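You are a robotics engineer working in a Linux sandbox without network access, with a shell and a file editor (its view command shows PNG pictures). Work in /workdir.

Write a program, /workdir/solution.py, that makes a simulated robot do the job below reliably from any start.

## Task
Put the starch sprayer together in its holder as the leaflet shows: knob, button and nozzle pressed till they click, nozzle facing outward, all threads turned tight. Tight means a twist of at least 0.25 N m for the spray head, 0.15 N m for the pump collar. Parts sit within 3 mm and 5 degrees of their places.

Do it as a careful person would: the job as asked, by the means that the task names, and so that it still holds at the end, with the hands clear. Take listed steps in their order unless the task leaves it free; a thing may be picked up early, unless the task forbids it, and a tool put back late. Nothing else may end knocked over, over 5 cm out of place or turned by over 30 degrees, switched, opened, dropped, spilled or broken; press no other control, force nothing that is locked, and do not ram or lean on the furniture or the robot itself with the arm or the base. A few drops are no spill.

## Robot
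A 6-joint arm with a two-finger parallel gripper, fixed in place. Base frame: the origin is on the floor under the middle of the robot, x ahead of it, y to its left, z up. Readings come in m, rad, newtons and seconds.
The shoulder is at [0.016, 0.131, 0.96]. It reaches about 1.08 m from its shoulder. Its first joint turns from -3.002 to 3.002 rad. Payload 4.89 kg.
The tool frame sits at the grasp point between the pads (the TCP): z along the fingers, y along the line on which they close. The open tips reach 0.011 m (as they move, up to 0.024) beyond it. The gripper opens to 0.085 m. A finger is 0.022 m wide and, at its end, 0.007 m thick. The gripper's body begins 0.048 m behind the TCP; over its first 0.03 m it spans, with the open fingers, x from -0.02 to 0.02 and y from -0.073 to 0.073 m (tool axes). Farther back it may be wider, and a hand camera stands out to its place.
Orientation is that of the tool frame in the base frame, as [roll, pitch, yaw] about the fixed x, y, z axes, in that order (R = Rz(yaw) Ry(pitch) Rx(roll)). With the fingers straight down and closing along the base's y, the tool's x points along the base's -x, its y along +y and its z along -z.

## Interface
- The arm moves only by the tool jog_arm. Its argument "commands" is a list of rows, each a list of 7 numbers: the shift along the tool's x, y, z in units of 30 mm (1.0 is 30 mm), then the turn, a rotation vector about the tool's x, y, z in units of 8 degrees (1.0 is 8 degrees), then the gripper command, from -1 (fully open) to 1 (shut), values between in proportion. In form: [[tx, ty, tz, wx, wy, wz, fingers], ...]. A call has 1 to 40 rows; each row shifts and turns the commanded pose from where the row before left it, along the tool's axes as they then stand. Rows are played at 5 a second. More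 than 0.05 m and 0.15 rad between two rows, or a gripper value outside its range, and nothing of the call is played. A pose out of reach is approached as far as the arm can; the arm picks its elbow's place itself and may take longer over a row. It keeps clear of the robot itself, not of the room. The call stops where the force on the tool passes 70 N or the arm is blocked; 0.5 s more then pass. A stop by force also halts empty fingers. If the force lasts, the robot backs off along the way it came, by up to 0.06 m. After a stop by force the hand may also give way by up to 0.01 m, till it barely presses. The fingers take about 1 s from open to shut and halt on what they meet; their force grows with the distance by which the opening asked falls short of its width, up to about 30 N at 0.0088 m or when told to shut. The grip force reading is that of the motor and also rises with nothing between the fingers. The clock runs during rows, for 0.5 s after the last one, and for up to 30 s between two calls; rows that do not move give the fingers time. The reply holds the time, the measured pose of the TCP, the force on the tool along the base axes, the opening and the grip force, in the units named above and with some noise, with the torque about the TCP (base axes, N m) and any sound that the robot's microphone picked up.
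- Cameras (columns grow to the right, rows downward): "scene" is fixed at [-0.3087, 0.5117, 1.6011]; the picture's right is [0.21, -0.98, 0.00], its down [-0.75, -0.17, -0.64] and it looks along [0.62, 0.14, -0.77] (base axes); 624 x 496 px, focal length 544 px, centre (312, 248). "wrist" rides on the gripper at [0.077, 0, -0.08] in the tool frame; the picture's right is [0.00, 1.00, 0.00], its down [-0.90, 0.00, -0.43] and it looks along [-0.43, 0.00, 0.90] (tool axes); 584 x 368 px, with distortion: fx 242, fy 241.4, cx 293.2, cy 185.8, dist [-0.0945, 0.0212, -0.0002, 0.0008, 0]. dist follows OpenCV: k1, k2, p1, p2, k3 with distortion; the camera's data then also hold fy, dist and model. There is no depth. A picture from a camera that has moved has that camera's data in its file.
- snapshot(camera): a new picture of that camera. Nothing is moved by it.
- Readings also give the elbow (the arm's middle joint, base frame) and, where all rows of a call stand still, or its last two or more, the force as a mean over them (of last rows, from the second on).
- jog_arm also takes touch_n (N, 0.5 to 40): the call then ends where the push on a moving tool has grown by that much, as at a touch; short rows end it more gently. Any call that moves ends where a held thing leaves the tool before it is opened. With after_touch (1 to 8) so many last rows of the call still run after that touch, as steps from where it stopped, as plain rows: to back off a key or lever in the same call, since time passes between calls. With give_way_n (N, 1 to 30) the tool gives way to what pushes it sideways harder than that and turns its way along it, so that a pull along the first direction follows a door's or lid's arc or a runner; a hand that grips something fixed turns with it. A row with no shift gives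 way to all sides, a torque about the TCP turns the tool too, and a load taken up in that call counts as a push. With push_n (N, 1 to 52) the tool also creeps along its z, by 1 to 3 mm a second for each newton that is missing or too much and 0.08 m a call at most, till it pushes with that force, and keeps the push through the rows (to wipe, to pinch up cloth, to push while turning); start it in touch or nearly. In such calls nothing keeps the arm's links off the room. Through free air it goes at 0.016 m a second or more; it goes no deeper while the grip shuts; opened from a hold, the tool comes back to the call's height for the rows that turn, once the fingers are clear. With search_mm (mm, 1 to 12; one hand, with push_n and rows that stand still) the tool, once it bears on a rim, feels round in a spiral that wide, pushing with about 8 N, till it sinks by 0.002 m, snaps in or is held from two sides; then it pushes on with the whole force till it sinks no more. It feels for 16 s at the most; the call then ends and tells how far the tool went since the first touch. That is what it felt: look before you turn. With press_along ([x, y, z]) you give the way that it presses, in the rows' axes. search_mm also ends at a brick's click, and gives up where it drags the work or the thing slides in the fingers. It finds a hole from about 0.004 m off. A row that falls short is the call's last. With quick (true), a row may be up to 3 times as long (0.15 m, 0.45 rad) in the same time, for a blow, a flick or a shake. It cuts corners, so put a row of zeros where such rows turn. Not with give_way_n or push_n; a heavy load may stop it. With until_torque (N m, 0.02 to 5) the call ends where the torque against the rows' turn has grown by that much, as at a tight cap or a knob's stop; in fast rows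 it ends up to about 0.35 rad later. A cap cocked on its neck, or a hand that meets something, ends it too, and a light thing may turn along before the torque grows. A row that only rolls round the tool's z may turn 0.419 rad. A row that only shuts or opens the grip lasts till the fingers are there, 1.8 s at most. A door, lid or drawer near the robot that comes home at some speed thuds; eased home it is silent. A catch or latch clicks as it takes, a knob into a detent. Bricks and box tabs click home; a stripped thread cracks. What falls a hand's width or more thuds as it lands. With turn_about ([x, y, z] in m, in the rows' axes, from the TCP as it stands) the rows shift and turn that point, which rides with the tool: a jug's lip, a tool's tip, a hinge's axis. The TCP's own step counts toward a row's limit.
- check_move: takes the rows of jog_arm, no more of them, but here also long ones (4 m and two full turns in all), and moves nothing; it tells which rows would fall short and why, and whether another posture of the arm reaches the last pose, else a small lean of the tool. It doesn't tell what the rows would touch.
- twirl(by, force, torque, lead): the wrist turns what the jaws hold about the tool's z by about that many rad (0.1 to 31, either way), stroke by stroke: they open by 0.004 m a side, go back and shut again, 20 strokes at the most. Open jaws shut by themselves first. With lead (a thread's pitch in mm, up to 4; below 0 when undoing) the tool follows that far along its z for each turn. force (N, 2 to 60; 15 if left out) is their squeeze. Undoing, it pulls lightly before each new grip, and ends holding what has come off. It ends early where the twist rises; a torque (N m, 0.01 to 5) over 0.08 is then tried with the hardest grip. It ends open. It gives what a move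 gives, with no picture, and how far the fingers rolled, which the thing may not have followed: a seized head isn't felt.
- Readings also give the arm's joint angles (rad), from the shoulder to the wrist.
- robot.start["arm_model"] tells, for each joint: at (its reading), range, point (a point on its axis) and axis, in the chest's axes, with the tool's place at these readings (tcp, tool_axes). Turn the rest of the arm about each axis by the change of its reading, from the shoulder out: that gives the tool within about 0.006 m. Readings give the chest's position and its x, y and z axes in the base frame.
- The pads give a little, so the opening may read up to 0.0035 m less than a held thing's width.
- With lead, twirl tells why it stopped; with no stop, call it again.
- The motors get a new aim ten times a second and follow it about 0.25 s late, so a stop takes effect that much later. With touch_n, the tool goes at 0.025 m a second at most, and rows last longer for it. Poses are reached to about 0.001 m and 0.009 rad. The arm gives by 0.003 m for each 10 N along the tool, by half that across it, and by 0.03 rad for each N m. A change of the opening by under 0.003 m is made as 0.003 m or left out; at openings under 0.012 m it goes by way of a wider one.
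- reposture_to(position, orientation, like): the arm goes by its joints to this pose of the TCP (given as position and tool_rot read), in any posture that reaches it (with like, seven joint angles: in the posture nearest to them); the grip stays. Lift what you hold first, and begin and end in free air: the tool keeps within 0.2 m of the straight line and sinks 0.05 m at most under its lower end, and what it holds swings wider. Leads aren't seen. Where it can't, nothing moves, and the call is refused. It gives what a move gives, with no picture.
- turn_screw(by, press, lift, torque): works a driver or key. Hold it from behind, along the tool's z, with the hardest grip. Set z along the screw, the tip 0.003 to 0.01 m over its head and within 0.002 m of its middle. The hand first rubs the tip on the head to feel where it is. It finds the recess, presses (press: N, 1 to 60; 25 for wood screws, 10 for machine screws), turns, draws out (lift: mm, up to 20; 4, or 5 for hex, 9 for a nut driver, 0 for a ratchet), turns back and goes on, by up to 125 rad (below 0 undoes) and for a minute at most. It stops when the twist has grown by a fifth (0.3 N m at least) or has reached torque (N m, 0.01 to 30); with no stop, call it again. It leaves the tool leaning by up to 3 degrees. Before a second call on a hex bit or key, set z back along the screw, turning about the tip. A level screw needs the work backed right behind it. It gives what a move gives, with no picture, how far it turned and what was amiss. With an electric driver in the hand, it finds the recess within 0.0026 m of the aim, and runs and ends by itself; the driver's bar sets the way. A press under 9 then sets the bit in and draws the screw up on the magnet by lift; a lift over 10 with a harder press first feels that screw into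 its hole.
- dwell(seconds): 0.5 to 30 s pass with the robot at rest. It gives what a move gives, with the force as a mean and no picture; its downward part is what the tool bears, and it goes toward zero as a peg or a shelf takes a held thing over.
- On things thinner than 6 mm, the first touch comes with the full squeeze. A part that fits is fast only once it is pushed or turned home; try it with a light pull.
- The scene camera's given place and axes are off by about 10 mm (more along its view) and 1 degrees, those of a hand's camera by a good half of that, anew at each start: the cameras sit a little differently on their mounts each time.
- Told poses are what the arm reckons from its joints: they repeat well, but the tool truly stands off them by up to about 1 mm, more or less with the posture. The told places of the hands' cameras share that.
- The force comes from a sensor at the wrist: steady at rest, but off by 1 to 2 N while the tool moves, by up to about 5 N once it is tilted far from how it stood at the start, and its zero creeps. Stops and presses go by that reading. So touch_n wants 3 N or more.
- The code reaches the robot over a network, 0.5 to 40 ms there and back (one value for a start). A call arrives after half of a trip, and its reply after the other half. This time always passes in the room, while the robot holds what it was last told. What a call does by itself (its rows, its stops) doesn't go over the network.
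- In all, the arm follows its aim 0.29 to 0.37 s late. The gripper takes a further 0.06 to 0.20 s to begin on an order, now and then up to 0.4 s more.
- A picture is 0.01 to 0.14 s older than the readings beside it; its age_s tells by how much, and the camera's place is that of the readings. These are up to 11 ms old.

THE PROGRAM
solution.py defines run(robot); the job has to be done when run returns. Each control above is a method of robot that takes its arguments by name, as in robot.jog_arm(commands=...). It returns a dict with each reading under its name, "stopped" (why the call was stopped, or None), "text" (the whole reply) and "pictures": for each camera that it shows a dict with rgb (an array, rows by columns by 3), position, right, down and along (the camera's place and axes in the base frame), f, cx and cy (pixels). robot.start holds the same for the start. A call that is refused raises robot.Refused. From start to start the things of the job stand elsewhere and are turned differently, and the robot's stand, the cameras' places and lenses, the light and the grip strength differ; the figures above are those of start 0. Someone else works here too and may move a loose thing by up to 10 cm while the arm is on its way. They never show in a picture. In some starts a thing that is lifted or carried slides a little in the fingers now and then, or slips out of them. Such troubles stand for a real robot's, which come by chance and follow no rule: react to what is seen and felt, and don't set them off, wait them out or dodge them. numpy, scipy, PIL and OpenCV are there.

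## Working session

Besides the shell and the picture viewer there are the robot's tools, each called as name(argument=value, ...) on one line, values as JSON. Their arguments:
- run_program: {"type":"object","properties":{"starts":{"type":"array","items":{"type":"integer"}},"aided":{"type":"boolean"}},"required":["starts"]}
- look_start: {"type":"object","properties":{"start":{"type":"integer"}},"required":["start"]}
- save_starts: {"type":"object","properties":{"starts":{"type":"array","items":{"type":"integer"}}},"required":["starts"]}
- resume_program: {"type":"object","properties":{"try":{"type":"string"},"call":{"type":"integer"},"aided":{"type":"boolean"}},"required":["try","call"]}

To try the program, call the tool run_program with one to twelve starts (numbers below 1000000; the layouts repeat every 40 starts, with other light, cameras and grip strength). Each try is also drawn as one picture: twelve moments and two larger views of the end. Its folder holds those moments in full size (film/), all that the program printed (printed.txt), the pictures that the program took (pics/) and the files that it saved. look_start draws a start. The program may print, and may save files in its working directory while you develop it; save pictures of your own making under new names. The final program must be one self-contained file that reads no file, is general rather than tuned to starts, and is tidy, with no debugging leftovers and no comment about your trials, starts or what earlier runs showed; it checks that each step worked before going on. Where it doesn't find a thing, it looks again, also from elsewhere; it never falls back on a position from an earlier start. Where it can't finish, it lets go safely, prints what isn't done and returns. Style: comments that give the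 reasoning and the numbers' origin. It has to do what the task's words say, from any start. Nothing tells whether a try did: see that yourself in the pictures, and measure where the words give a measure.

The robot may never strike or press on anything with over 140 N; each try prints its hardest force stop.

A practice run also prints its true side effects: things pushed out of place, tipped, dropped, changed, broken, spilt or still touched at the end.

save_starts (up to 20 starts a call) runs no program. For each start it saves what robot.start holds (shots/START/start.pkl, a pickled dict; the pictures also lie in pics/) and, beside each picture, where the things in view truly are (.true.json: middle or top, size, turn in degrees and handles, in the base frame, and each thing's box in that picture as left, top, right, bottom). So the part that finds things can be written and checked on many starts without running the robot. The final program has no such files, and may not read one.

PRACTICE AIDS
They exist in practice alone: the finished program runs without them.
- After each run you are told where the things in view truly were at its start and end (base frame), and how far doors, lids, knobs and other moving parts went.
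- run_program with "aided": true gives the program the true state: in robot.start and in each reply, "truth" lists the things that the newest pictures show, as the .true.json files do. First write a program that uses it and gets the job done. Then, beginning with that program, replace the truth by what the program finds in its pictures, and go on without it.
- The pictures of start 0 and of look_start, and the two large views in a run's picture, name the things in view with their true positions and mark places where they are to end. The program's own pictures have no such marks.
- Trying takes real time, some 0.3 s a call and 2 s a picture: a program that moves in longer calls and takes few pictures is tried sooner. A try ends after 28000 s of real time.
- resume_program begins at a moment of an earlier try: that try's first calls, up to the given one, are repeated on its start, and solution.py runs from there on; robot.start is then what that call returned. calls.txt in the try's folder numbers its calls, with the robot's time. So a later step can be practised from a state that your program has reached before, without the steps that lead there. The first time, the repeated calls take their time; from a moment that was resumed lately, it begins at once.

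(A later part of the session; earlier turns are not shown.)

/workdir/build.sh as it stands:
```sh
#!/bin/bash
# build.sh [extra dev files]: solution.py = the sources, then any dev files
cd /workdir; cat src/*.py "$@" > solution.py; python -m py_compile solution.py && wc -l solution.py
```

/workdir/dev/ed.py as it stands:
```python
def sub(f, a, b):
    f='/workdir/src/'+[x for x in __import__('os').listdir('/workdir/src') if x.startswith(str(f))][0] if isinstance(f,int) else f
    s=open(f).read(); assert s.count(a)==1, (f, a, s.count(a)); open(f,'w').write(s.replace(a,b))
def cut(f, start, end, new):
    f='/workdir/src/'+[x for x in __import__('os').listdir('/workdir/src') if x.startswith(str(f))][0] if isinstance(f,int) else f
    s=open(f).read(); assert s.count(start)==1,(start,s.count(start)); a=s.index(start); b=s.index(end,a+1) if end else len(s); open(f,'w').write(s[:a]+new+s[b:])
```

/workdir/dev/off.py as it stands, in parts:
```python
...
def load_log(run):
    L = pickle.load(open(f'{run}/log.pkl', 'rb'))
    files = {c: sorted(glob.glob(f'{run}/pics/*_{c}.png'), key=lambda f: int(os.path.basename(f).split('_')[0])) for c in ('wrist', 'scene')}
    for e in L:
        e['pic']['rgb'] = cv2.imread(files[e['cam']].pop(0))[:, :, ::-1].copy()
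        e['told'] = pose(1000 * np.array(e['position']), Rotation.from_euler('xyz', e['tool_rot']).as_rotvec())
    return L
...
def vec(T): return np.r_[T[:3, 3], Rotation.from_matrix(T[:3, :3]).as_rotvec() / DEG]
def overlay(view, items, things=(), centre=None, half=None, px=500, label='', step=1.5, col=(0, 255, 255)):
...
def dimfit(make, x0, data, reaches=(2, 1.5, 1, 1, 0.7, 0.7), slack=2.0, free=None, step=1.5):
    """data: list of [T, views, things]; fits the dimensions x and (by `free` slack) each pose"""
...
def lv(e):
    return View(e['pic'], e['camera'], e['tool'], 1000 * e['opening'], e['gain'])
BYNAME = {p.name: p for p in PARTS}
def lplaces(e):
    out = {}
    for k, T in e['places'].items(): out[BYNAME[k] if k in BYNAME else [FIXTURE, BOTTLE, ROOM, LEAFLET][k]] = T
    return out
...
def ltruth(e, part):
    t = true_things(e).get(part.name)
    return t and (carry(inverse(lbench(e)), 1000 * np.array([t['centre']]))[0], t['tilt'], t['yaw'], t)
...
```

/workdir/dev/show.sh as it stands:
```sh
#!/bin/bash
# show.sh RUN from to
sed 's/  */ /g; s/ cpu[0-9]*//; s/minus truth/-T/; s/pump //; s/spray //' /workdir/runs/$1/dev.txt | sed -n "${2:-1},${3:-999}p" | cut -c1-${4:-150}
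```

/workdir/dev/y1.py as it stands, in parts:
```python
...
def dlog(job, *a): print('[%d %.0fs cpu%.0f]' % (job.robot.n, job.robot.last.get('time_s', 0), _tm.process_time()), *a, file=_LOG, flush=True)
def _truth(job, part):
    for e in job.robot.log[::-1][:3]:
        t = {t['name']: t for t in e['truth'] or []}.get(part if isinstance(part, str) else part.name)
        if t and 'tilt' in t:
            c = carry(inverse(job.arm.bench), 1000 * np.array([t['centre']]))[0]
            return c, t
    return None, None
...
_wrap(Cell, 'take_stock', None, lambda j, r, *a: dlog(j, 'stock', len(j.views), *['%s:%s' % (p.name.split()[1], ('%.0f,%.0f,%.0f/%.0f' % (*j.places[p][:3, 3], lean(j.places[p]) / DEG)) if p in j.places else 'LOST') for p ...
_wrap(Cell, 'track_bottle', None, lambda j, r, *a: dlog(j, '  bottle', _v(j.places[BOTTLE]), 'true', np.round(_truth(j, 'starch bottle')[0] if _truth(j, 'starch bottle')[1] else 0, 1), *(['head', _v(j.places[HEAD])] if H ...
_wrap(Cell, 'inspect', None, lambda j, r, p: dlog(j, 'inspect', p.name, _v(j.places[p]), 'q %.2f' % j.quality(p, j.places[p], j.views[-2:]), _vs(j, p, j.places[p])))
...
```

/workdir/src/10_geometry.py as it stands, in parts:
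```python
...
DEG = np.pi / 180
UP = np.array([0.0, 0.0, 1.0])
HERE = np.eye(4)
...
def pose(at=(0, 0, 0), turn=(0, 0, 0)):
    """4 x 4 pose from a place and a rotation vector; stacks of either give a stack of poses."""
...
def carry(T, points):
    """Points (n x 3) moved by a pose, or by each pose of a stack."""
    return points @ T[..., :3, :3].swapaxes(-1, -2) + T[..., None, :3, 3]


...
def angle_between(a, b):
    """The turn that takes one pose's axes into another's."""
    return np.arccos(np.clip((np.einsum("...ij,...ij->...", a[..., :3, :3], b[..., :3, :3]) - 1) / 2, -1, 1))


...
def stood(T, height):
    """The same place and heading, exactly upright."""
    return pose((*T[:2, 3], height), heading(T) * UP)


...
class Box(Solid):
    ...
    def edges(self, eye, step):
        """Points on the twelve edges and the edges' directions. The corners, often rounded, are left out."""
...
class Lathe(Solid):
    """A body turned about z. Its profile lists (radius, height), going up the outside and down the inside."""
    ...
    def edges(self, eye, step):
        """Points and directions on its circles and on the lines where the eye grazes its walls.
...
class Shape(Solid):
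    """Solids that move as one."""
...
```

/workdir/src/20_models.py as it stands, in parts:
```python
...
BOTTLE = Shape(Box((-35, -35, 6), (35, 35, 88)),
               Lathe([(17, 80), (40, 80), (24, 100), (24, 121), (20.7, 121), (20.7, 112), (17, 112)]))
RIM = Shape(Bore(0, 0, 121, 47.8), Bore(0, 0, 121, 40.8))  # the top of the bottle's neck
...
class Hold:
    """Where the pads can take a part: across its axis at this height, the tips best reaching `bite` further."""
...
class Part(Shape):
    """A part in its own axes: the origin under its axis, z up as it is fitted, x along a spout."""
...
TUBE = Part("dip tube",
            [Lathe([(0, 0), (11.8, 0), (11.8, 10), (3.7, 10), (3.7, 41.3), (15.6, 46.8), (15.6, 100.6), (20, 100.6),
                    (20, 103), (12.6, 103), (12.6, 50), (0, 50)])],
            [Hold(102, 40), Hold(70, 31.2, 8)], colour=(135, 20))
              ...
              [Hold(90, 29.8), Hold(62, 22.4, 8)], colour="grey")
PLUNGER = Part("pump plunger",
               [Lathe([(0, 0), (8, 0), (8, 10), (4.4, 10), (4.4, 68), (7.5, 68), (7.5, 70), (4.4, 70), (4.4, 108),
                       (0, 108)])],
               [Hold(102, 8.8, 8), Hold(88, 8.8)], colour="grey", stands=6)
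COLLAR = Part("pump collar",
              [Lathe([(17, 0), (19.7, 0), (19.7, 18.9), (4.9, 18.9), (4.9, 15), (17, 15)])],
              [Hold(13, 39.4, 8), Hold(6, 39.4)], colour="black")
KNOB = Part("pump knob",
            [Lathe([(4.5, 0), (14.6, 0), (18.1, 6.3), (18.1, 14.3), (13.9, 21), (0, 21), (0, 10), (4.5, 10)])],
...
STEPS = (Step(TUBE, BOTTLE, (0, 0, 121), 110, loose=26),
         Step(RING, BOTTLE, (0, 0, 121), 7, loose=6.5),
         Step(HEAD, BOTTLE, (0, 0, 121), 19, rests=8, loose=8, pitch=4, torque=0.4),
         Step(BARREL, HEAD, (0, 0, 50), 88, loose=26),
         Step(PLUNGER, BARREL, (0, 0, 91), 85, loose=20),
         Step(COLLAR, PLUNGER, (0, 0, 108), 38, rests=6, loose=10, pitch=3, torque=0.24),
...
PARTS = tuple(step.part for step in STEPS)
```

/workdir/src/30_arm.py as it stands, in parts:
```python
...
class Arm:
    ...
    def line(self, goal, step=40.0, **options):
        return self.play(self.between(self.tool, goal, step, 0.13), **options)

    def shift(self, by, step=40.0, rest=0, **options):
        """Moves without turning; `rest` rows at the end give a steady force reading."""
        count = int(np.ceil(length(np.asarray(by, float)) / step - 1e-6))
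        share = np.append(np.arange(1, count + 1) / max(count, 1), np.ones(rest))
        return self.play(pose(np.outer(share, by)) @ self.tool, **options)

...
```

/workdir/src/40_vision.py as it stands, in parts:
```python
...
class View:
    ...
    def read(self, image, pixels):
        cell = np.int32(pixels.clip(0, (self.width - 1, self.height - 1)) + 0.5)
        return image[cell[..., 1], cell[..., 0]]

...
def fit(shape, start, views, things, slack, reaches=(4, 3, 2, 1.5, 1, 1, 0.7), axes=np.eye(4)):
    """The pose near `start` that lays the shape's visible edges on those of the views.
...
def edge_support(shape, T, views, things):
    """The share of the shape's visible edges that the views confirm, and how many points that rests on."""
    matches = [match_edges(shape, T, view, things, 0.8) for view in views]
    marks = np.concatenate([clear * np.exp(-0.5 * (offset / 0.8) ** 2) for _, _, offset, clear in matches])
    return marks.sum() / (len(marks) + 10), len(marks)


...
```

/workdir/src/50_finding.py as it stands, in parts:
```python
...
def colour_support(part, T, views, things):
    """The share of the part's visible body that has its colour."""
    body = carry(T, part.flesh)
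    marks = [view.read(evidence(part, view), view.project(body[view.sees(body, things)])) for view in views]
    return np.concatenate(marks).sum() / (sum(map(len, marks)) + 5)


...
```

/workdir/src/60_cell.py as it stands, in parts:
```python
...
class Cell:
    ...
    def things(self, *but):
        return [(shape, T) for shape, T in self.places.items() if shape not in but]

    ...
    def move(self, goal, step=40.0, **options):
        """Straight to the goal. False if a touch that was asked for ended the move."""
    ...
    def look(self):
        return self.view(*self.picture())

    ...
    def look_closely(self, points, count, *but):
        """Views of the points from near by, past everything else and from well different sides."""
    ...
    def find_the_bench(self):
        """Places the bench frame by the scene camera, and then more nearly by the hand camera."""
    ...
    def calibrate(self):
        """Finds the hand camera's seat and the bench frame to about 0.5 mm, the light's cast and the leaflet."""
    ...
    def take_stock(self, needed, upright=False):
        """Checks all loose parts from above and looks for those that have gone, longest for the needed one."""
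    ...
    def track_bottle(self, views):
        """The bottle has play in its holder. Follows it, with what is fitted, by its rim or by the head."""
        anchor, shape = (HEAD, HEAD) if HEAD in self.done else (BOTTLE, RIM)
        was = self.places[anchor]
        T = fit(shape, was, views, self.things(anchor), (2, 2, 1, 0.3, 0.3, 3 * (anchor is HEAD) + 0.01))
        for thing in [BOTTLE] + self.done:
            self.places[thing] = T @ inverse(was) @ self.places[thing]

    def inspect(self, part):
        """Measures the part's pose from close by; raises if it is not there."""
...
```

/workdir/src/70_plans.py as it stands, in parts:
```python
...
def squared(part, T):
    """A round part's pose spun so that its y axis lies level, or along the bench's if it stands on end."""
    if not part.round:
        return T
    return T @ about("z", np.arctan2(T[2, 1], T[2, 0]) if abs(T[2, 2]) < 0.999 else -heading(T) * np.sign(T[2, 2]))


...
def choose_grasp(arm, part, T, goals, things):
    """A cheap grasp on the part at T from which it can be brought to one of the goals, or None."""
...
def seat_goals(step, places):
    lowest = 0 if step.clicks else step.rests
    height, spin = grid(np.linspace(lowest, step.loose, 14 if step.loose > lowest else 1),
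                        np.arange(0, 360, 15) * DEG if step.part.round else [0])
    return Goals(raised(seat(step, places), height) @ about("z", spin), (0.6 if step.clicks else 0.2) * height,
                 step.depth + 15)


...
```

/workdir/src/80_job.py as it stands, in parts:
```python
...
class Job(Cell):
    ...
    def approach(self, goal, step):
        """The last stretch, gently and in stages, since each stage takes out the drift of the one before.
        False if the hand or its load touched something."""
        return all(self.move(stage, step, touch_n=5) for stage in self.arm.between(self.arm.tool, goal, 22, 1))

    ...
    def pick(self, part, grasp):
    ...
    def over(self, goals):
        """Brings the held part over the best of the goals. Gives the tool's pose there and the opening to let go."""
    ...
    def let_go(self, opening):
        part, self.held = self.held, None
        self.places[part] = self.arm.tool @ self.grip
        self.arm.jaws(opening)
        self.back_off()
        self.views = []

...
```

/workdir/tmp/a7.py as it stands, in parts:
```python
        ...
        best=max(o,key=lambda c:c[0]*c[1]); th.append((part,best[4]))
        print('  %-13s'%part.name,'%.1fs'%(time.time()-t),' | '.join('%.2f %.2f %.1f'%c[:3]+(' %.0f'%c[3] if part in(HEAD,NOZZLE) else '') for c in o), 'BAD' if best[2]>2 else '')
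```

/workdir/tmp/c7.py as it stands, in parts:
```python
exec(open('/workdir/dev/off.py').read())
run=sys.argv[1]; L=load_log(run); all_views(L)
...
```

View /workdir/tmp/c1.png

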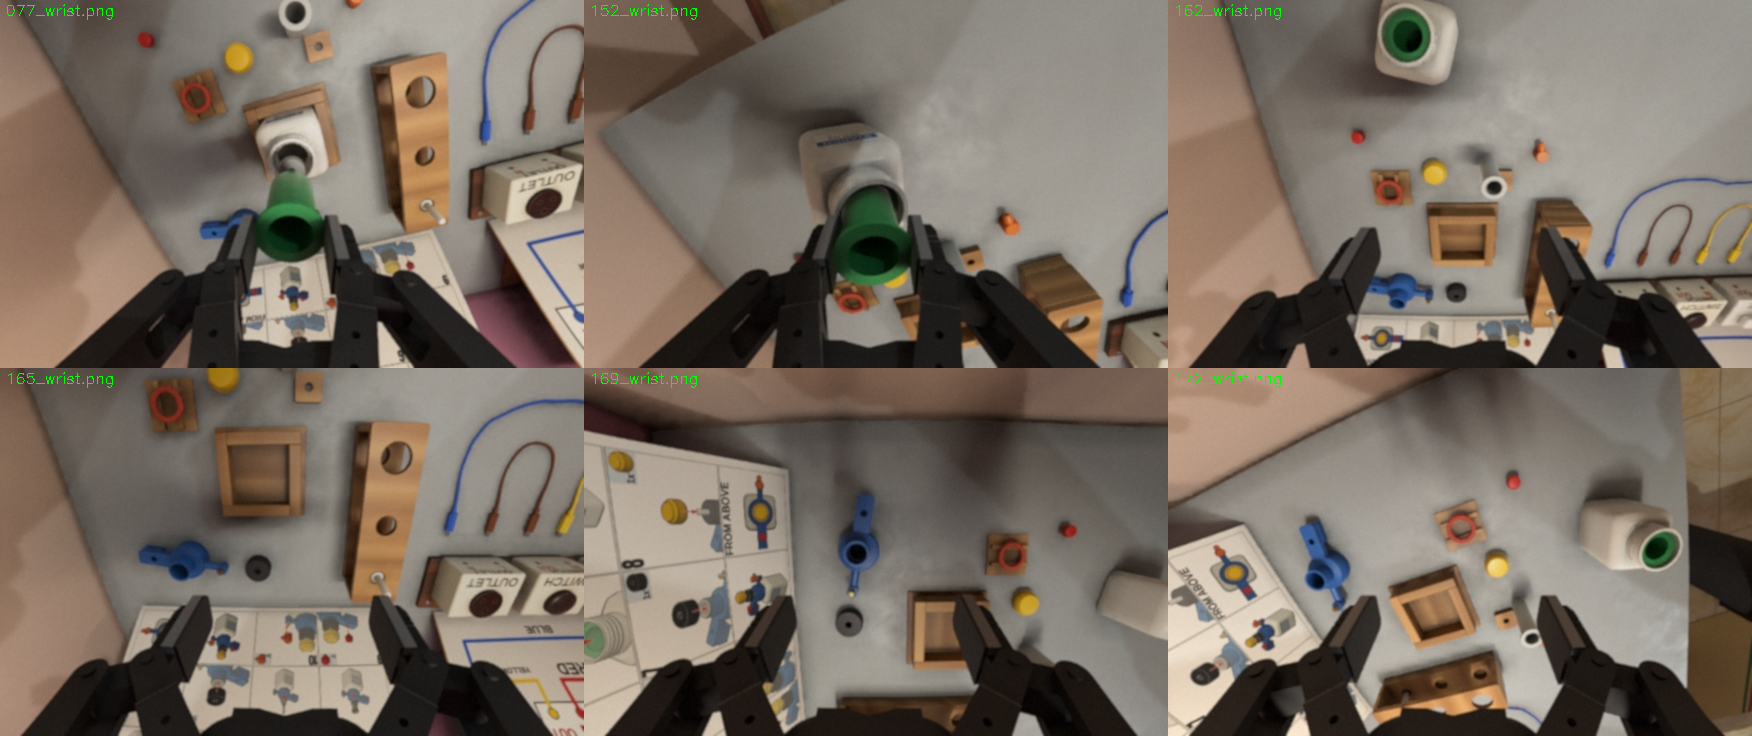

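```bash
cd /workdir; dev/show.sh 020_start49 4 200 135 | grep -v "bottle\|insert$\|screw$"; for r in 46 42; do echo $r; dev/show.sh 020_start$r | grep "held\|part \[\|push\|twirl" | cut -c1-110 | head -42; done
```

```text
[49 77s] inspect dip tube -196.8 147.0 -0.0 -0.0 -0.0 40.7 q 0.40 | -T [-0.1 0.1 1.1] tilt 0/0 yaw 41/-177
[49 77s] pick dip tube tilt 0 cost 4.4 open 58 w 40
[56 89s] approach True [ 0.4 -0.2 -0. ] F [-0.4 -0.3 0.5]
[59 93s] held 39.6
[63 97s] grip change [-0.8 0.1 1.4] [-0.2 -0. 0. ] | -T [-0.6 -0. -0.5] tilt 0/0 yaw -15/168
[72 112s] approach True [ 0. 0.8 -0.3] F [ 0.1 -0.2 0.2] part [-0.9 1.5 23.4]
[82 124s] inspect dip tube -0.8 -0.7 11.3 -0.1 0.3 -0.0 q 0.57 | -T [ 0.3 -0.2 0.4] tilt 0/0 yaw -0/171
[93 137s] inspect sealing ring 109.4 -85.3 13.0 0.0 -0.0 -121.9 q 0.64 | -T [0.4 0.2 0.6] tilt 0/0 yaw -122/-0
[93 137s] pick sealing ring tilt 0 cost 5.7 open 23 w 12
[101 149s] approach True [-0. 0.6 0.2] F [-0.1 0.4 0.4]
[104 154s] held 11.1
[108 157s] grip change [-0.5 0.1 0.1] [ 0.2 0.8 -0. ] | -T [ 0.9 0.2 -0.2] tilt 1/2 yaw 15/17
[113 163s] approach True [-0.1 0. 0.4] F [-0.1 0.1 0. ] part [ -0.6 -0. 119.5]
[122 174s] inspect sealing ring 0.2 0.3 115.6 -0.1 -1.8 0.0 q 0.51 | -T [ 1.1 -0.3 -0.8] tilt 2/7 yaw 0/21
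[132 185s] inspect head 149.8 56.0 0.0 0.0 -0.0 -6.9 q 0.60 | -T [0.2 0.2 0.6] tilt 0/0 yaw -7/-7
[132 185s] pick head tilt 0 cost 2.7 open 50 w 32
[140 195s] approach True [-0.1 0.1 -0.3] F [ 0.3 -0.5 0.4]
[143 199s] held 31.5
[147 203s] grip change [ 0.3 -0.2 0.4] [ 0.2 -0.1 0.4] | -T [ 0.7 -0.2 -0. ] tilt 0/0 yaw 10/10
[152 209s] approach True [-0.5 -0. 1.1] F [-0.2 0.3 2.4] part [ -0.8 -0.3 109.9]
[162 220s] inspect head -0.7 -0.1 110.3 0.5 -0.1 9.8 q 0.55 | -T [0.8 0. 0.9] tilt 1/0 yaw 10/10
[168 230s] approach True [ 0.1 -1. -0.3] F [-0. -0.5 0.4]
 twirl the twist at the wrist rose to the torque asked for 13.125 7 None [-0.03 -0.03 0.02]
[178 304s] inspect head -0.1 -0.3 101.9 0.6 -0.2 -0.8 q 0.53 | -T [ 0.3 -0.1 0.5] tilt 1/0 yaw -1/-1
[188 316s] inspect barrel 27.5 125.4 -0.0 0.0 0.0 -60.0 q 0.50 | -T [ 0.3 -0.2 1.1] tilt 0/0 yaw -60/-53
[188 316s] pick barrel tilt 0 cost 2.2 open 48 w 30
[196 329s] approach True [-0.1 0. 0.4] F [-0.3 0.2 -0.2]
[199 333s] held 28.8
[203 336s] grip change [-0.5 -0.3 0.9] [-0.1 0.4 0. ] | -T [ 0.6 0.7 -0.3] tilt 0/0 yaw -0/-53
[212 351s] approach True [-0. 0.2 0.3] F [-0.4 -0.3 -0.1] part [ 0.3 -0.7 67. ]
[221 362s] inspect barrel -0.7 -0.8 63.8 0.3 0.0 0.0 q 0.48 | -T [ 0.2 0.3 -0.1] tilt 0/0 yaw 0/-54
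[231 373s] inspect plunger -149.0 121.1 6.0 -0.0 -0.0 0.0 q 0.25 | -T [1.7 1.2 0.6] tilt 0/0 yaw 0/-0
[231 373s] pick plunger tilt 0 cost 1.0 open 27 w 9
[238 384s] approach True [ 0.3 -0.7 -0.1] F [0.3 0.6 0.1]
[241 388s] held 9.3
[245 392s] grip change [-1. -0.2 0.2] [ 0.5 -2.3 0. ] | -T [ 0.8 -1. 0.3] tilt 3/1 yaw -15/-15
[250 398s] approach False [-0.4 0.6 85.8] F [ 0.4 -0.1 1.2] part [ -0.5 -0.9 154.5]
[254 402s] approach False [-0. 0.1 85.7] F [-0.1 0.4 1.2] part [ 0.5 -1.2 154.4]
[258 406s] approach False [ 0.2 -0.4 86.1] F [-0.4 0.1 1.1] part [ 6.000e-01 -1.000e-01 1.548e+02]
[262 410s] approach False [-0.6 -0. 85.9] F [-0.1 0.2 1. ] part [ -2.3 -0.6 154.6]
[270 423s] approach True [-0.2 0.3 1.2] F [-0.6 0.8 2.4] part [-1.9 -1.8 69.9]
[280 434s] inspect plunger -0.0 -0.4 70.1 0.4 -1.1 0.0 q 0.25 | -T [-0.2 0.6 0.7] tilt 1/0 yaw -0/-16
[290 448s] inspect collar -58.6 105.4 0.0 -0.0 -0.0 139.3 q 0.38 | -T [ 0.2 -0.4 1. ] tilt 0/0 yaw 139/-1
[290 448s] pick collar tilt 0 cost 2.4 open 57 w 39
[298 459s] approach True [-0.2 -0.2 0.3] F [0.3 0.5 0. ]
[301 463s] held 39.9
[305 467s] grip change [-1.5 0. 3.3] [ 0.1 3.7 -0. ] | -T [ 1.7 0.1 -3.1] tilt 4/0 yaw -0/-1
[311 475s] approach False [ 0.5 -0.1 14.6] F [0.1 0.6 0.9] part [ -1.6 -1.4 159.6]
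[315 479s] approach False [ 0. 0. 14.4] F [-0.3 0.6 1.1] part [ -0.6 -1.1 159.4]
[319 483s] approach False [ 0. 0.2 14.6] F [-0.3 0.7 1.9] part [ -1.8 0.2 159.6]
[323 487s] approach False [-0.2 0.7 14.5] F [-0.1 0.4 0.6] part [ -3.3 0.5 159.5]
[327 491s] approach False [ 0.1 0.6 14.6] F [0.1 0.3 1.1] part [ -3.1 -1.3 159.6]
[331 495s] approach False [-0.3 0.4 14.5] F [-0.1 0.4 0.8] part [ -2. -1.9 159.5]
[335 500s] approach True [0.4 0.1 0.1] F [-0.6 0.5 0.4] part [ 0.9 -1. 145.1]
[344 511s] inspect collar 0.1 -1.7 144.7 -2.2 -4.6 0.0 q 0.38 | -T [ 0.3 0. -0.3] tilt 5/0 yaw 0/1
[350 518s] approach True [ 0.8 -0.6 -0.3] F [ 0.1 0.3 -0.3]
 twirl the twist at the wrist rose to the torque asked for 12.479 7 None [-0.04 -0.03 0.01]
[360 594s] inspect collar -0.2 0.1 137.6 3.5 -4.0 0.2 q 0.37 | -T [ 0. -0.1 -1.4] tilt 5/0 yaw 0/-8
[370 604s] inspect knob 63.2 -190.0 -0.0 0.0 0.0 -48.0 q 0.46 | -T [0.4 0.4 1.1] tilt 0/0 yaw -48/72
[370 604s] pick knob tilt 0 cost 1.1 open 54 w 36
[378 617s] approach True [-0.3 0.3 -0.6] F [-0.1 -0.4 0. ]
[381 621s] held 36.0
[385 625s] grip change [-0.2 -0.3 0.4] [-0.3 0.5 0. ] | -T [ 0. -0.2 0.5] tilt 1/0 yaw 15/87
[390 631s] approach False [ 0.2 0.2 11.2] F [0.5 0.3 0.6] part [ -2.4 -0.6 177.9]
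[394 637s] approach False [-0.2 0.1 2.5] F [-0.8 -0.1 1.6] part [ -1.6 -0.7 169.2]
[401 646s] push True F [0.6 1. 3.6] part [ -1.5 -0.7 167.9]
[410 657s] inspect knob -0.5 -0.2 168.0 0.9 0.1 -0.0 q 0.49 | -T [ 0.4 -0.1 0.1] tilt 1/0 yaw -0/87
[422 679s] inspect thumb button -50.0 175.5 -0.0 0.0 -0.0 92.2 q 0.65 | -T [ 0.7 -0.2 0.9] tilt 0/0 yaw 92/-37
[422 679s] pick thumb button tilt 0 cost 1.8 open 35 w 17
[431 693s] approach True [ 0.1 0.2 -0.6] F [-0.3 0.5 -0.8]
[434 697s] held 17.7
[440 704s] grip change [ 0.4 -0. -0.3] [-0. -0.4 0. ] | -T [-0.6 0.2 0.1] tilt 0/1 yaw -45/-82
[445 711s] approach False [-0.2 0.5 2.9] F [-0.4 0. 1.2] part [-50.4 -0.4 121.7]
[450 718s] push True F [-1. 1.6 3. ] part [-51. -0.9 120.5]
[461 731s] inspect thumb button -50.3 -0.9 119.7 -0.2 -0.9 0.0 q 0.74 | -T [ 0.5 -0.6 -0.3] tilt 1/0 yaw 0/-82
[471 743s] inspect nozzle -99.3 -109.9 -0.0 -0.0 0.0 128.4 q 0.60 | -T [ 0. -0.2 1.1] tilt 0/0 yaw 128/128
[471 743s] pick nozzle tilt 0 cost 2.6 open 24 w 18
[479 757s] approach True [ 0.2 -0.7 0.3] F [-0.2 0.3 0. ]
[482 761s] held 18.9
[487 769s] grip change [-1. -0.2 0.1] [-0.1 -0.1 0. ] | -T [0.1 0.1 0.2] tilt 0/0 yaw 1/1
[492 775s] approach True [0.3 0. 0.6] F [-0.5 0.9 2.2] part [ 54.6 0.4 141. ]
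[502 788s] push True F [-0. 0.7 3.3] part [ 54.8 0. 132. ]
[511 799s] inspect nozzle 54.3 0.2 131.9 0.6 -0.5 -0.2 q 0.58 | -T [-0.4 0.5 -0. ] tilt 1/0 yaw -0/-0
[511 799s] recover
46
[60 85s] held 40.0
[73 103s] approach True [-0.4 0.2 -0.1] F [-0.1 0. 0.2] part [-0.8 0.6 24.2]
[105 146s] held 10.8
[114 156s] approach True [-0. 0. -0.2] F [-0.2 0.1 0.3] part [ 0. 0.2 119.4]
[144 194s] held 31.2
[153 207s] approach False [-0.6 0.5 1.3] F [0.5 0.5 0.4] part [ -0.5 1. 110.2]
 twirl the twist at the wrist rose to the torque asked for 12.863 7 None [-0.06 0.04 -0.03]
[201 326s] held 29.2
[214 344s] approach True [ 0.1 -0.8 0.4] F [-0.1 0.6 -0.3] part [-0.2 -0.3 67.4]
[243 374s] held 8.8
[256 392s] approach True [-0.5 -0.1 1.4] F [0.4 0.4 2.7] part [-0. 0.1 70.5]
[287 430s] held 39.6
[297 442s] approach False [ 0.4 0.8 13.5] F [0.2 0.8 0.6] part [ 0.5 0.3 159.1]
[301 446s] approach False [0.2 0.1 3.2] F [0.4 1. 0.2] part [ 1.7 -0.4 148.8]
 twirl the twist at the wrist rose to the torque asked for 12.531 7 None [-0.07 0.05 -0.02]
[449 749s] held 36.0
[458 760s] approach True [ 0.3 -0.2 1.2] F [1.1 0.6 2.9] part [ -0.4 -1.2 168.7]
[465 768s] push True F [2.1 1. 3.6] part [ -0.7 -1. 167.6]
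[582 950s] held 17.6
[590 959s] approach False [-0. -0.5 1.4] F [0.7 0.7 1.2] part [ 20. -230.5 19.1]
[619 1006s] held 17.6
[627 1014s] approach False [ 0.1 -0.6 2. ] F [0.5 1.1 0.9] part [ 20.1 -230.6 19.7]
[656 1064s] held 17.6
[664 1072s] approach False [0.2 0.4 1.3] F [0.8 1.2 0.7] part [ 20.2 -229.6 19. ]
[693 1118s] held 17.6
[701 1126s] approach False [ 0.5 -0.4 1.8] F [0.9 0.9 1. ] part [ 20.5 -230.3 19.5]
[730 1175s] held 17.6
[738 1183s] approach False [-0.1 -0.1 1.6] F [0.9 0.8 0.8] part [ 20. -230.2 19.3]
[767 1233s] held 18.0
[775 1241s] approach False [0.1 0.2 1.1] F [0.8 1.3 0.9] part [ 20.1 -229.7 18.8]
[804 1294s] held 17.6
[812 1302s] approach False [0.5 0.2 1.6] F [0.6 0.7 0.8] part [ 20.5 -229.8 19.3]
[841 1349s] held 17.6
[849 1357s] approach False [0.1 0.1 2.3] F [0.8 0.8 1.5] part [ 20.1 -229.9 20. ]
[878 1405s] held 17.6
[885 1412s] approach False [1.1 0.6 0.8] F [0.1 0.3 1.3] part [ 21.1 -229.4 18.5]
[914 1464s] held 18.0
[922 1472s] approach True [-0.1 0.5 1. ] F [1.1 1.2 2.8] part [ 19.9 -229.5 18.7]
[951 1517s] held 17.6
[959 1525s] approach False [-0.1 -0.1 2.3] F [0.4 0.7 1. ] part [ 19.8 -230.1 20. ]
[988 1575s] held 17.6
[996 1583s] approach False [ 0.1 -0. 1.6] F [0.4 0.6 1.4] part [ 20. -230. 19.3]
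42
[59 91s] held 39.6
[71 106s] approach False [-0.2 0.3 38.7] F [0.4 0.5 0.4] part [-0.8 -0.1 62.8]
[76 113s] approach True [-0.1 -0.2 -0.2] F [ 0. 0. -0.4] part [ 0.6 -0.6 23.9]
[108 154s] held 11.6
[117 163s] approach True [-0.7 -0.1 0.2] F [-0.4 -0.3 -0.1] part [ -1.3 -0.3 119.8]
[147 200s] held 31.2
[156 211s] approach False [0.3 0.5 1.5] F [-0.3 -0.7 0.5] part [-5.000e-01 -1.000e-01 1.106e+02]
 twirl the twist at the wrist rose to the torque asked for 12.846 7 None [ 0.1 -0.08 -0.02]
[205 333s] held 28.4
[217 350s] approach True [-0.2 0.3 0.3] F [-0.3 -0.9 0.4] part [-0.5 -0.9 67.4]
[327 510s] held 8.8
[336 520s] approach False [ 0.5 -0.1 86.1] F [-1. -1. 0.2] part [ 1.1 -0.9 155.1]
[340 524s] approach False [-0. 0.2 86.1] F [-0.7 -1. 0.1] part [ 1.1 -0.9 155.1]
[348 536s] approach True [0.2 0.5 1.5] F [-0.8 -2. 3.4] part [ 0.1 1. 70.4]
[408 623s] held 40.0
[418 636s] approach True [-0.1 0.7 0.7] F [-0.8 -0.5 -0.1] part [ 1. 1.5 146.2]
 twirl the twist at the wrist rose to the torque asked for 12.793 7 None [ 0.23 -0.07 -0.01]
[464 763s] held 35.6
[473 776s] approach True [ 0. -0.7 2. ] F [-0.7 -1.7 2.9] part [ 0.7 0.3 169.1]
[479 784s] push True F [-0.8 -2. 2.6] part [1.000e-01 1.000e+00 1.679e+02]
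[509 824s] held 17.2
[518 836s] approach False [-0.4 0.8 2.5] F [-0.4 -1. 1. ] part [-50.3 -0.8 121.5]
[522 842s] push True F [-0.6 -0.7 2.6] part [-50.2 -1. 120.2]
[555 888s] held 28.4
[565 898s] approach True [ 0.4 -0.1 1. ] F [-0.8 -1.9 1.7] part [ 54.8 2. 141.2]
[575 911s] push True F [-0.6 -1. 2.6] part [ 55.1 2.6 132.1]
```

```bash
cd /workdir; export OMP_NUM_THREADS=1 OPENBLAS_NUM_THREADS=1; free -g | head -2; cat > tmp/c8.py <<'E'
exec(open('/workdir/dev/off.py').read())
# c8.py part half run:idx,idx ...   (idx = n-th picture whose tag names the part)
part=[p for p in PARTS if sys.argv[1] in p.name][0]; half=float(sys.argv[2]); ims=[]; im2=[]
for a in sys.argv[3:]:
    run,ks=a.split(':'); L=load_log('runs/'+run); E=[e for e in L if 'places' in e and (part.name in e['tag'] or e['held']==part.name)]
    print(run,[(k,e['n'],e['tag'].split()[0][:5]) for k,e in enumerate(E)][:24])
    for k in map(int,ks.split(',')):
        e=E[k]; v=lv(e); P=lplaces(e); T=e['tool']@e['grip'] if e['held'] else P[part]; th=[(s,X) for s,X in P.items() if s is not part]
        c=carry(T,part.middle[None])[0]; tr=ltruth(e,part)
        if tr: print('  ',k,'belief',c,'true',tr[0],tr[1])
        if part is PLUNGER and not e['held']: c=carry(T,np.array([[0,0,88.]]))[0]
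        ims.append(overlay(v,[],centre=c,half=half,px=300,label='%s %d'%(run[-2:],k)))
        im2.append(overlay(v,[(part,T)],th,centre=c,half=half,px=300,step=3,label='%.2f %.2f'%(edge_support(part,T,[v],th)[0],colour_support(part,T,[v],th))))
cv2.imwrite('tmp/c1.png',np.vstack([np.hstack(ims),np.hstack(im2)]))
E
python tmp/c8.py plunger 45 020_start42:0,1 020_start49:0,1,3,4
```

```text
               total        used        free      shared  buff/cache   available
Mem:               3           0           3           0           0           3
020_start42 [(0, 232, 'inspe'), (1, 237, 'inspe'), (2, 262, 'inspe'), (3, 267, 'inspe'), (4, 272, 'inspe'), (5, 277, 'inspe'), (6, 282, 'inspe'), (7, 287, 'inspe'), (8, 292, 'inspe'), (9, 296, 'inspe'), (10, 301, 'inspe'), (11, 307, 'inspe'), (12, 312, 'inspe'), (13, 317, 'inspe'), (14, 322, 'pick'), (15, 331, 'check'), (16, 355, 'inspe'), (17, 358, 'inspe'), (18, 381, 'inspe'), (19, 384, 'inspe'), (20, 387, 'inspe')]
   0 belief [-150.5   119.87   60.  ] true [-150.27  119.57   60.45] 0
   1 belief [-150.5   119.87   60.  ] true [-150.27  119.57   60.45] 0
020_start49 [(0, 226, 'inspe'), (1, 231, 'inspe'), (2, 236, 'pick'), (3, 245, 'check'), (4, 277, 'inspe'), (5, 280, 'inspe')]
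   0 belief [-150.55  119.85   60.  ] true [-150.74  119.9    59.41] 0
   1 belief [-150.55  119.85   60.  ] true [-150.74  119.9    59.41] 0
   3 belief [ -0.11  -1.37 223.9 ] true [ -0.92  -1.33 223.41] 1
   4 belief [ -0.66  -1.25 123.63] true [ -0.92  -1.33 123.41] 0
```

View /workdir/tmp/c1.png

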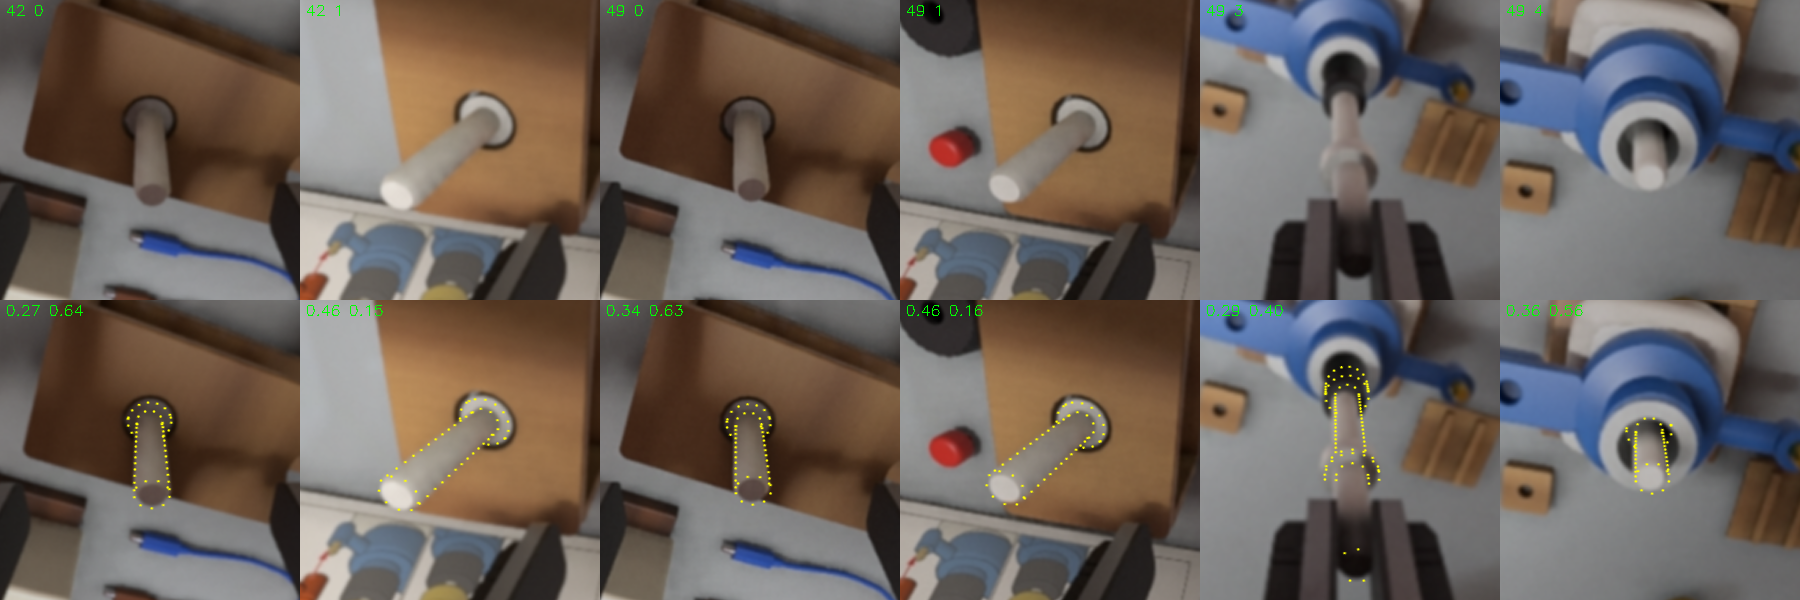

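```bash
cd /workdir; export OMP_NUM_THREADS=1 OPENBLAS_NUM_THREADS=1; cat > tmp/c9.py <<'E'
exec(open('/workdir/dev/off.py').read())
Ls=[load_log('runs/020_start%d'%k) for k in (42,46,49)]
def items(part, sel):
    out=[]
    for L in Ls:
        E=[e for e in L if 'places' in e and (part.name in e['tag']) and not e['held'] and part in lplaces(e)]
        E=[e for e in E if sel(lplaces(e)[part])][:6]
        P=lplaces(E[-1]); out.append([stood(P[part],P[part][2,3]),[lv(e) for e in E],[(s,X) for s,X in P.items() if s is not part]])
    return out
def pl(r,rt,c,rd,z1,h): return Shape(Lathe([(0,0),(8,0),(8,10),(r,10),(r,z1-2),(rd,z1-2),(rd,z1),(r,z1),(r,h-c),(rt,h),(0,h)]))
D=items(PLUNGER,lambda T:T[2,3]<10)
for d in D: d[0]=pose((-150.3,119.8,6))
x=dimfit(pl,(4,3.4,1.2,7.3,70,108),D,free=[1,1,.01,.01,.01,.01]); print(x,[ (vec(d[0])[:3],edge_support(pl(*x),*d)) for d in D])
D=items(PLUNGER,lambda T:T[2,3]>60)
for d in D: d[0]=stood(d[0],70)
x=dimfit(pl,x,D,free=[1,1,.01,.01,.01,.01]); print(x,[ (vec(d[0])[:3],edge_support(pl(*x),*d)) for d in D])
E
python tmp/c9.py; python tmp/c8.py collar 35 020_start49:0,1,3,4,6,7 | head -8; cp tmp/c1.png tmp/c2.png; python tmp/c8.py knob 35 020_start46:0,1,2,3,8,9; python -c "
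import cv2,numpy as np; cv2.imwrite('tmp/c1.png',np.vstack([cv2.imread('tmp/c2.png'),cv2.imread('tmp/c1.png')]))"
```

```text
[  4.54   3.49   1.98   8.23  68.62 108.26] [(array([-150.4 ,  119.92,    6.  ]), (np.float64(0.6248486772993543), 263)), (array([-150.13,  120.15,    6.  ]), (np.float64(0.7673224927644572), 143)), (array([-150.45,  120.  ,    6.  ]), (np.float64(0.736721438286985), 133))]
[  4.88   3.66   2.78   7.59  69.83 108.54] [(array([ 0.89,  0.56, 70.  ]), (np.float64(0.6362605319583737), 163)), (array([ 0.36, -0.18, 70.  ]), (np.float64(0.6817530842045989), 76)), (array([-1.27, -0.81, 70.  ]), (np.float64(0.6144183163285735), 63))]
020_start49 [(0, 285, 'inspe'), (1, 290, 'inspe'), (2, 296, 'pick'), (3, 305, 'check'), (4, 341, 'inspe'), (5, 344, 'inspe'), (6, 357, 'inspe'), (7, 360, 'inspe')]
   0 belief [-58.36 106.69   9.45] true [-58.76 105.76   8.41] 0
   1 belief [-58.36 106.69   9.45] true [-58.76 105.76   8.41] 0
   3 belief [ -2.7   -1.29 208.55] true [ -2.92  -1.33 208.41] 0
   4 belief [ -2.14  -1.13 155.46] true [ -0.92  -1.33 154.41] 0
   6 belief [ -0.61  -1.32 149.63] true [ -0.92  -0.33 148.41] 0
   7 belief [ -0.61  -1.32 149.63] true [ -0.92  -0.33 148.41] 0
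020_start46 [(0, 331, 'inspe'), (1, 336, 'inspe'), (2, 341, 'inspe'), (3, 346, 'inspe'), (4, 351, 'inspe'), (5, 371, 'inspe'), (6, 376, 'inspe'), (7, 381, 'inspe'), (8, 428, 'inspe'), (9, 433, 'inspe'), (10, 438, 'inspe'), (11, 444, 'pick'), (12, 453, 'check'), (13, 471, 'inspe'), (14, 474, 'inspe')]
   0 belief [137.38   3.38  10.5 ] true [157.4   93.77   9.27] 0
   1 belief [137.38   3.38  10.5 ] true [157.4   93.77   9.27] 0
   2 belief [137.93   3.57  10.5 ] true [157.4   93.77   9.27] 0
   3 belief [137.93   3.57  10.5 ] true [157.4   93.77   9.27] 0
   8 belief [157.21  94.01  10.5 ] true [157.4   93.77   9.27] 0
   9 belief [157.21  94.01  10.5 ] true [157.4   93.77   9.27] 0
```

View /workdir/tmp/c1.png

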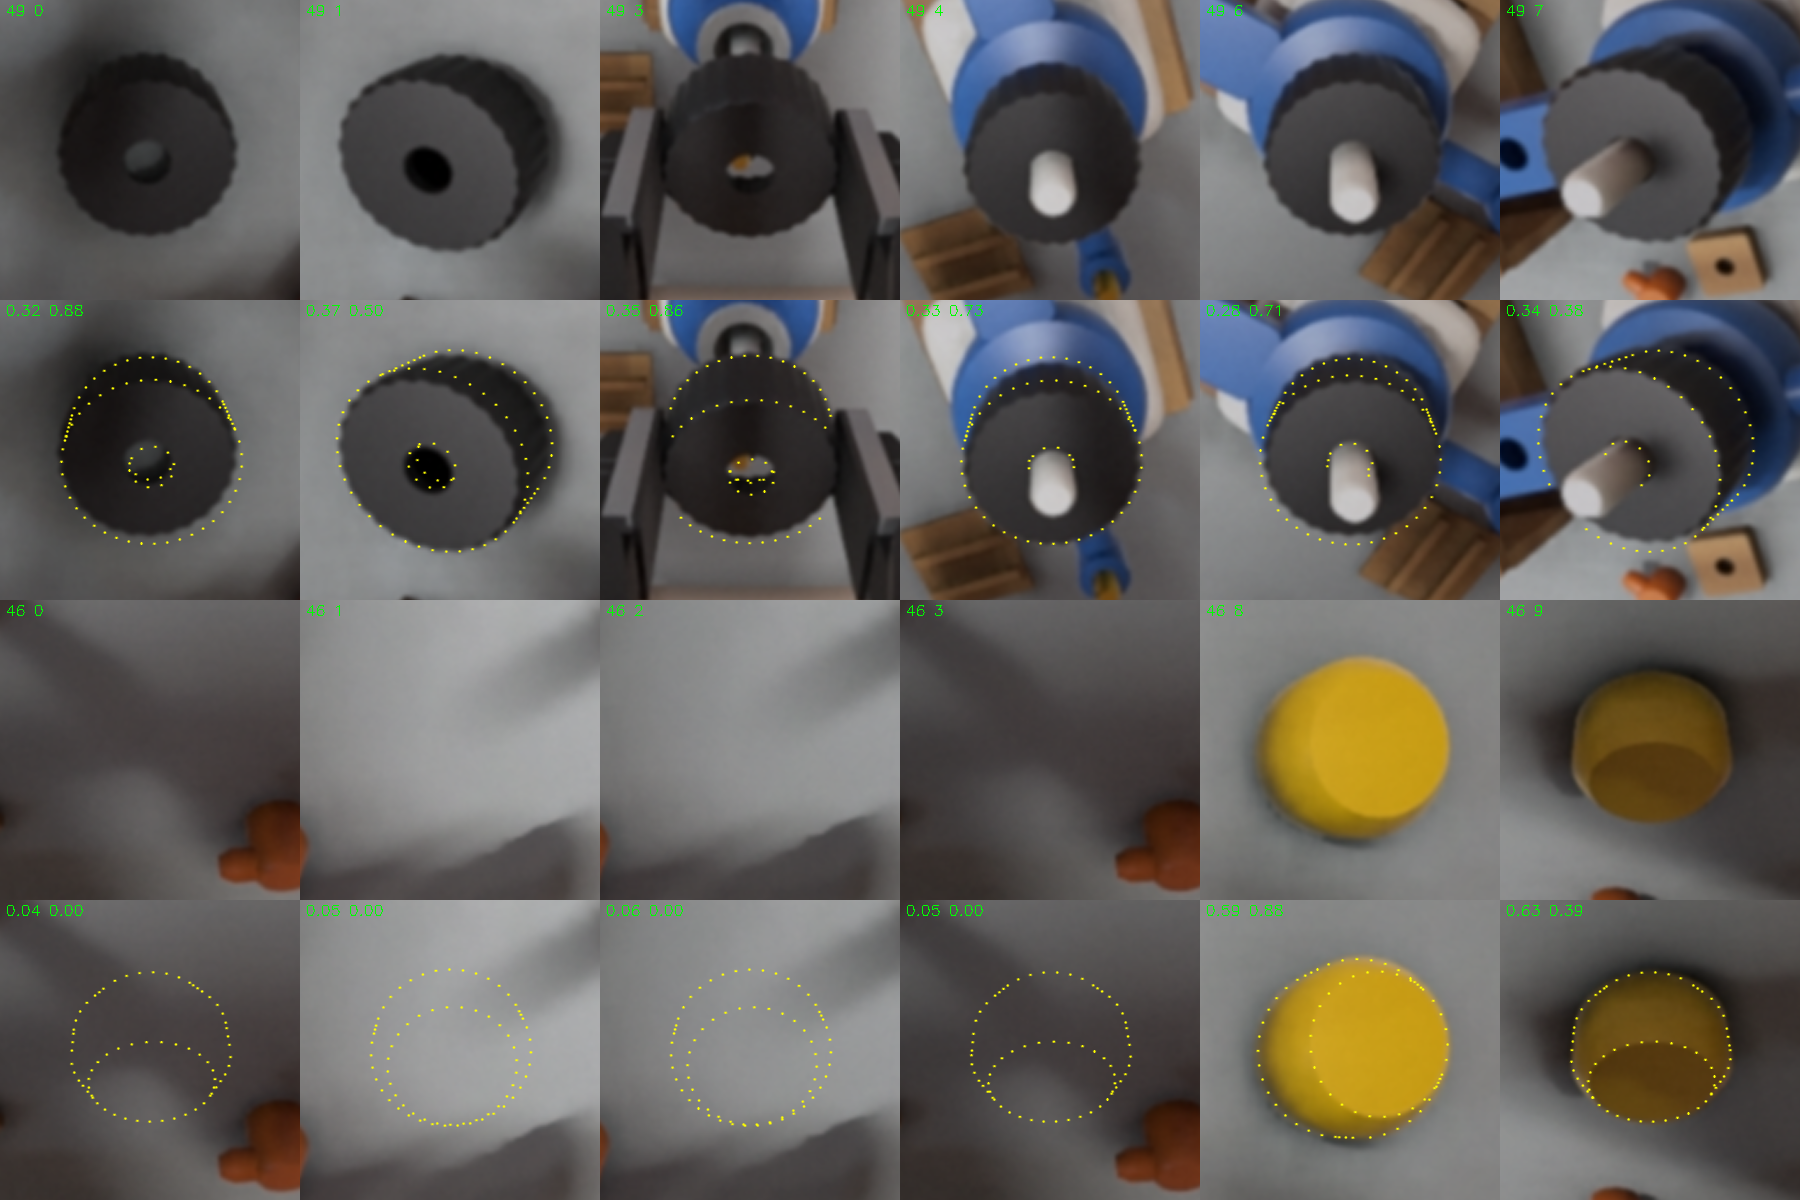

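```bash
cd /workdir; export OMP_NUM_THREADS=1 OPENBLAS_NUM_THREADS=1; cat > tmp/c9.py <<'E'
exec(open('/workdir/dev/off.py').read())
Ls=[load_log('runs/020_start%d'%k) for k in (42,46,49)]
def items(part, sel, n=3):
    out=[]
    for L in Ls:
        E=[e for e in L if 'places' in e and (part.name in e['tag']) and not e['held'] and part in lplaces(e)]
        E=[e for e in E if sel(lplaces(e)[part])][-n:]
        if not E: continue
        P=lplaces(E[-1]); out.append([stood(P[part],P[part][2,3]),[lv(e) for e in E],[(s,X) for s,X in P.items() if s is not part]])
    return out
def co(r,h,rh,t): return Shape(Lathe([(17, 0), (r, 0), (r, h), (rh, h), (rh, h-t), (17, h-t)]))
D=items(COLLAR,lambda T:T[2,3]<10)
x=dimfit(co,(19.7,18,5,3),D,free=[1,1,.01,.01,.01,.01]); print(x,[ (edge_support(co(*x),*d)) for d in D])
for d in D: print(vec(fit(co(*x),*d,(3,3,3,8,8,8))))
D=items(COLLAR,lambda T:T[2,3]>60,2)
for d in D: d[0]=stood(d[0],140)
x2=dimfit(co,x,D,free=[1,1,.01,.01,.01,.01]); print(x2,[ (edge_support(co(*x2),*d)) for d in D])
for d in D: print(vec(fit(co(*x),*d,(3,3,3,8,8,8))))
for L in Ls:
    print([ (t['name'],t['size']) for t in L[0]['truth'] if t['name'] in BYNAME]); break
E
python tmp/c9.py
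```

```text
[19.58 17.2   4.86  1.81] [(np.float64(0.5377872542262842), 403), (np.float64(0.6112352374094909), 354), (np.float64(0.6347677575071435), 389)]
[211.    -6.86   0.51  -1.36  -0.47   0.01]
[ 101.15 -181.22   -0.13    0.11   -1.63   -0.01]
[-58.46 105.42  -0.41   1.01  -1.31  -0.  ]
[19.26 17.64  4.4   1.41] [(np.float64(0.5935370215404149), 226), (np.float64(0.4514073373176468), 182), (np.float64(0.48580430530729735), 220)]
[ -0.13  -0.57 139.81  -1.94  -0.94   0.04]
[ -0.43  -0.23 140.    -2.21   0.22   0.09]
[ -0.54   0.33 139.39   5.75  -0.91   0.12]
[('dip tube', [0.04, 0.04, 0.103]), ('sealing ring', [0.04, 0.04, 0.006]), ('pump barrel', [0.03, 0.03, 0.091]), ('pump plunger', [0.016, 0.016, 0.108]), ('spray head', [0.137, 0.056, 0.05]), ('pump collar', [0.04, 0.04, 0.019]), ('pump knob', [0.036, 0.036, 0.021]), ('thumb button', [0.018, 0.018, 0.019]), ('spray nozzle', [0.028, 0.019, 0.021])]
```

```bash
cd /workdir; python - <<'E'
exec(open('/workdir/dev/ed.py').read())
cut(20,'PLUNGER = Part(','KNOB = Part(','''PLUNGER = Part("pump plunger",
               [Lathe([(0, 0), (8, 0), (8, 10), (4.5, 10), (4.5, 67.3), (7.8, 67.3), (7.8, 69.3), (4.5, 69.3),
                       (4.5, 106.2), (3.5, 108.2), (0, 108.2)])],
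               [Hold(101, 8.9, 8), Hold(88, 8.9)], colour="grey", stands=6)
COLLAR = Part("pump collar",
              [Lathe([(17, 0), (19.6, 0), (19.6, 17.3), (4.8, 17.3), (4.8, 15.5), (17, 15.5)])],
              [Hold(12, 39.6, 8), Hold(6, 39.6)], colour="black")
''')
E
cat > dev/t1.py <<'E'
# experiment: ways of lowering the tube
def _assemble(self):
    self.find_the_bench(); self.calibrate(); self.take_stock(PARTS, upright=True)
    self.track_bottle(self.look_closely(RIM.edges(HERE, UP * 500, 10)[0], 2, BOTTLE))
    step, arm = STEPS[0], self.arm
    self.inspect(TUBE); self.places[TUBE] = squared(TUBE, self.places[TUBE])
    self.pick(TUBE, choose_grasp(arm, TUBE, self.places[TUBE], seat_goals(step, self.places), self.things(TUBE)))
    tool, opening = self.over(seat_goals(step, self.places))
    z0 = (tool @ self.grip)[2, 3]
    at = lambda x, y, z: pose((x, y, z - z0)) @ tool
    self.move(at(0, 0, 124), 8); self.move(at(0, 0, 72), 8)
    for x, y in ((0, 0), (1.5, 0), (-1.5, 0), (0, 1.5), (0, -1.5), (2.5, 0), (-2.5, 0), (0, 2.5), (0, -2.5)):
        for _ in range(2): self.move(at(x, y, 70), 8)
        arm.shift((0, 0, 0), rest=3); f0 = arm.force.copy()
        try: ok = arm.line(at(x, y, 50), 2, give_way_n=1.5, touch_n=8)
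        except self.robot.Refused as e: dlog(self, 'refused', e); return
        dlog(self, (x, y), ok, (arm.tool @ self.grip)[:3, 3].round(1), 'F', (arm.force - f0).round(1), 'turn %.1f' % (angle_between(arm.tool, tool) / DEG), arm.stopped[:60])
        arm.shift(UP * (72 - (arm.tool @ self.grip)[2, 3]), step=4, rest=3)
        dlog(self, '     up: F', (arm.force - f0).round(2))
    for _ in range(2): self.move(at(2.5, 0, 70), 8)
    ok = self.approach(at(2.5, 0, 50), 2)
    self.let_go(opening); self.look(); dlog(self, 'end', _truth(self, TUBE), _truth(self, 'starch bottle'))
Job.assemble = _assemble
Job.finish = lambda s: None
E
./build.sh dev/spy.py dev/y1.py dev/t1.py
```

```text
1732 solution.py
```

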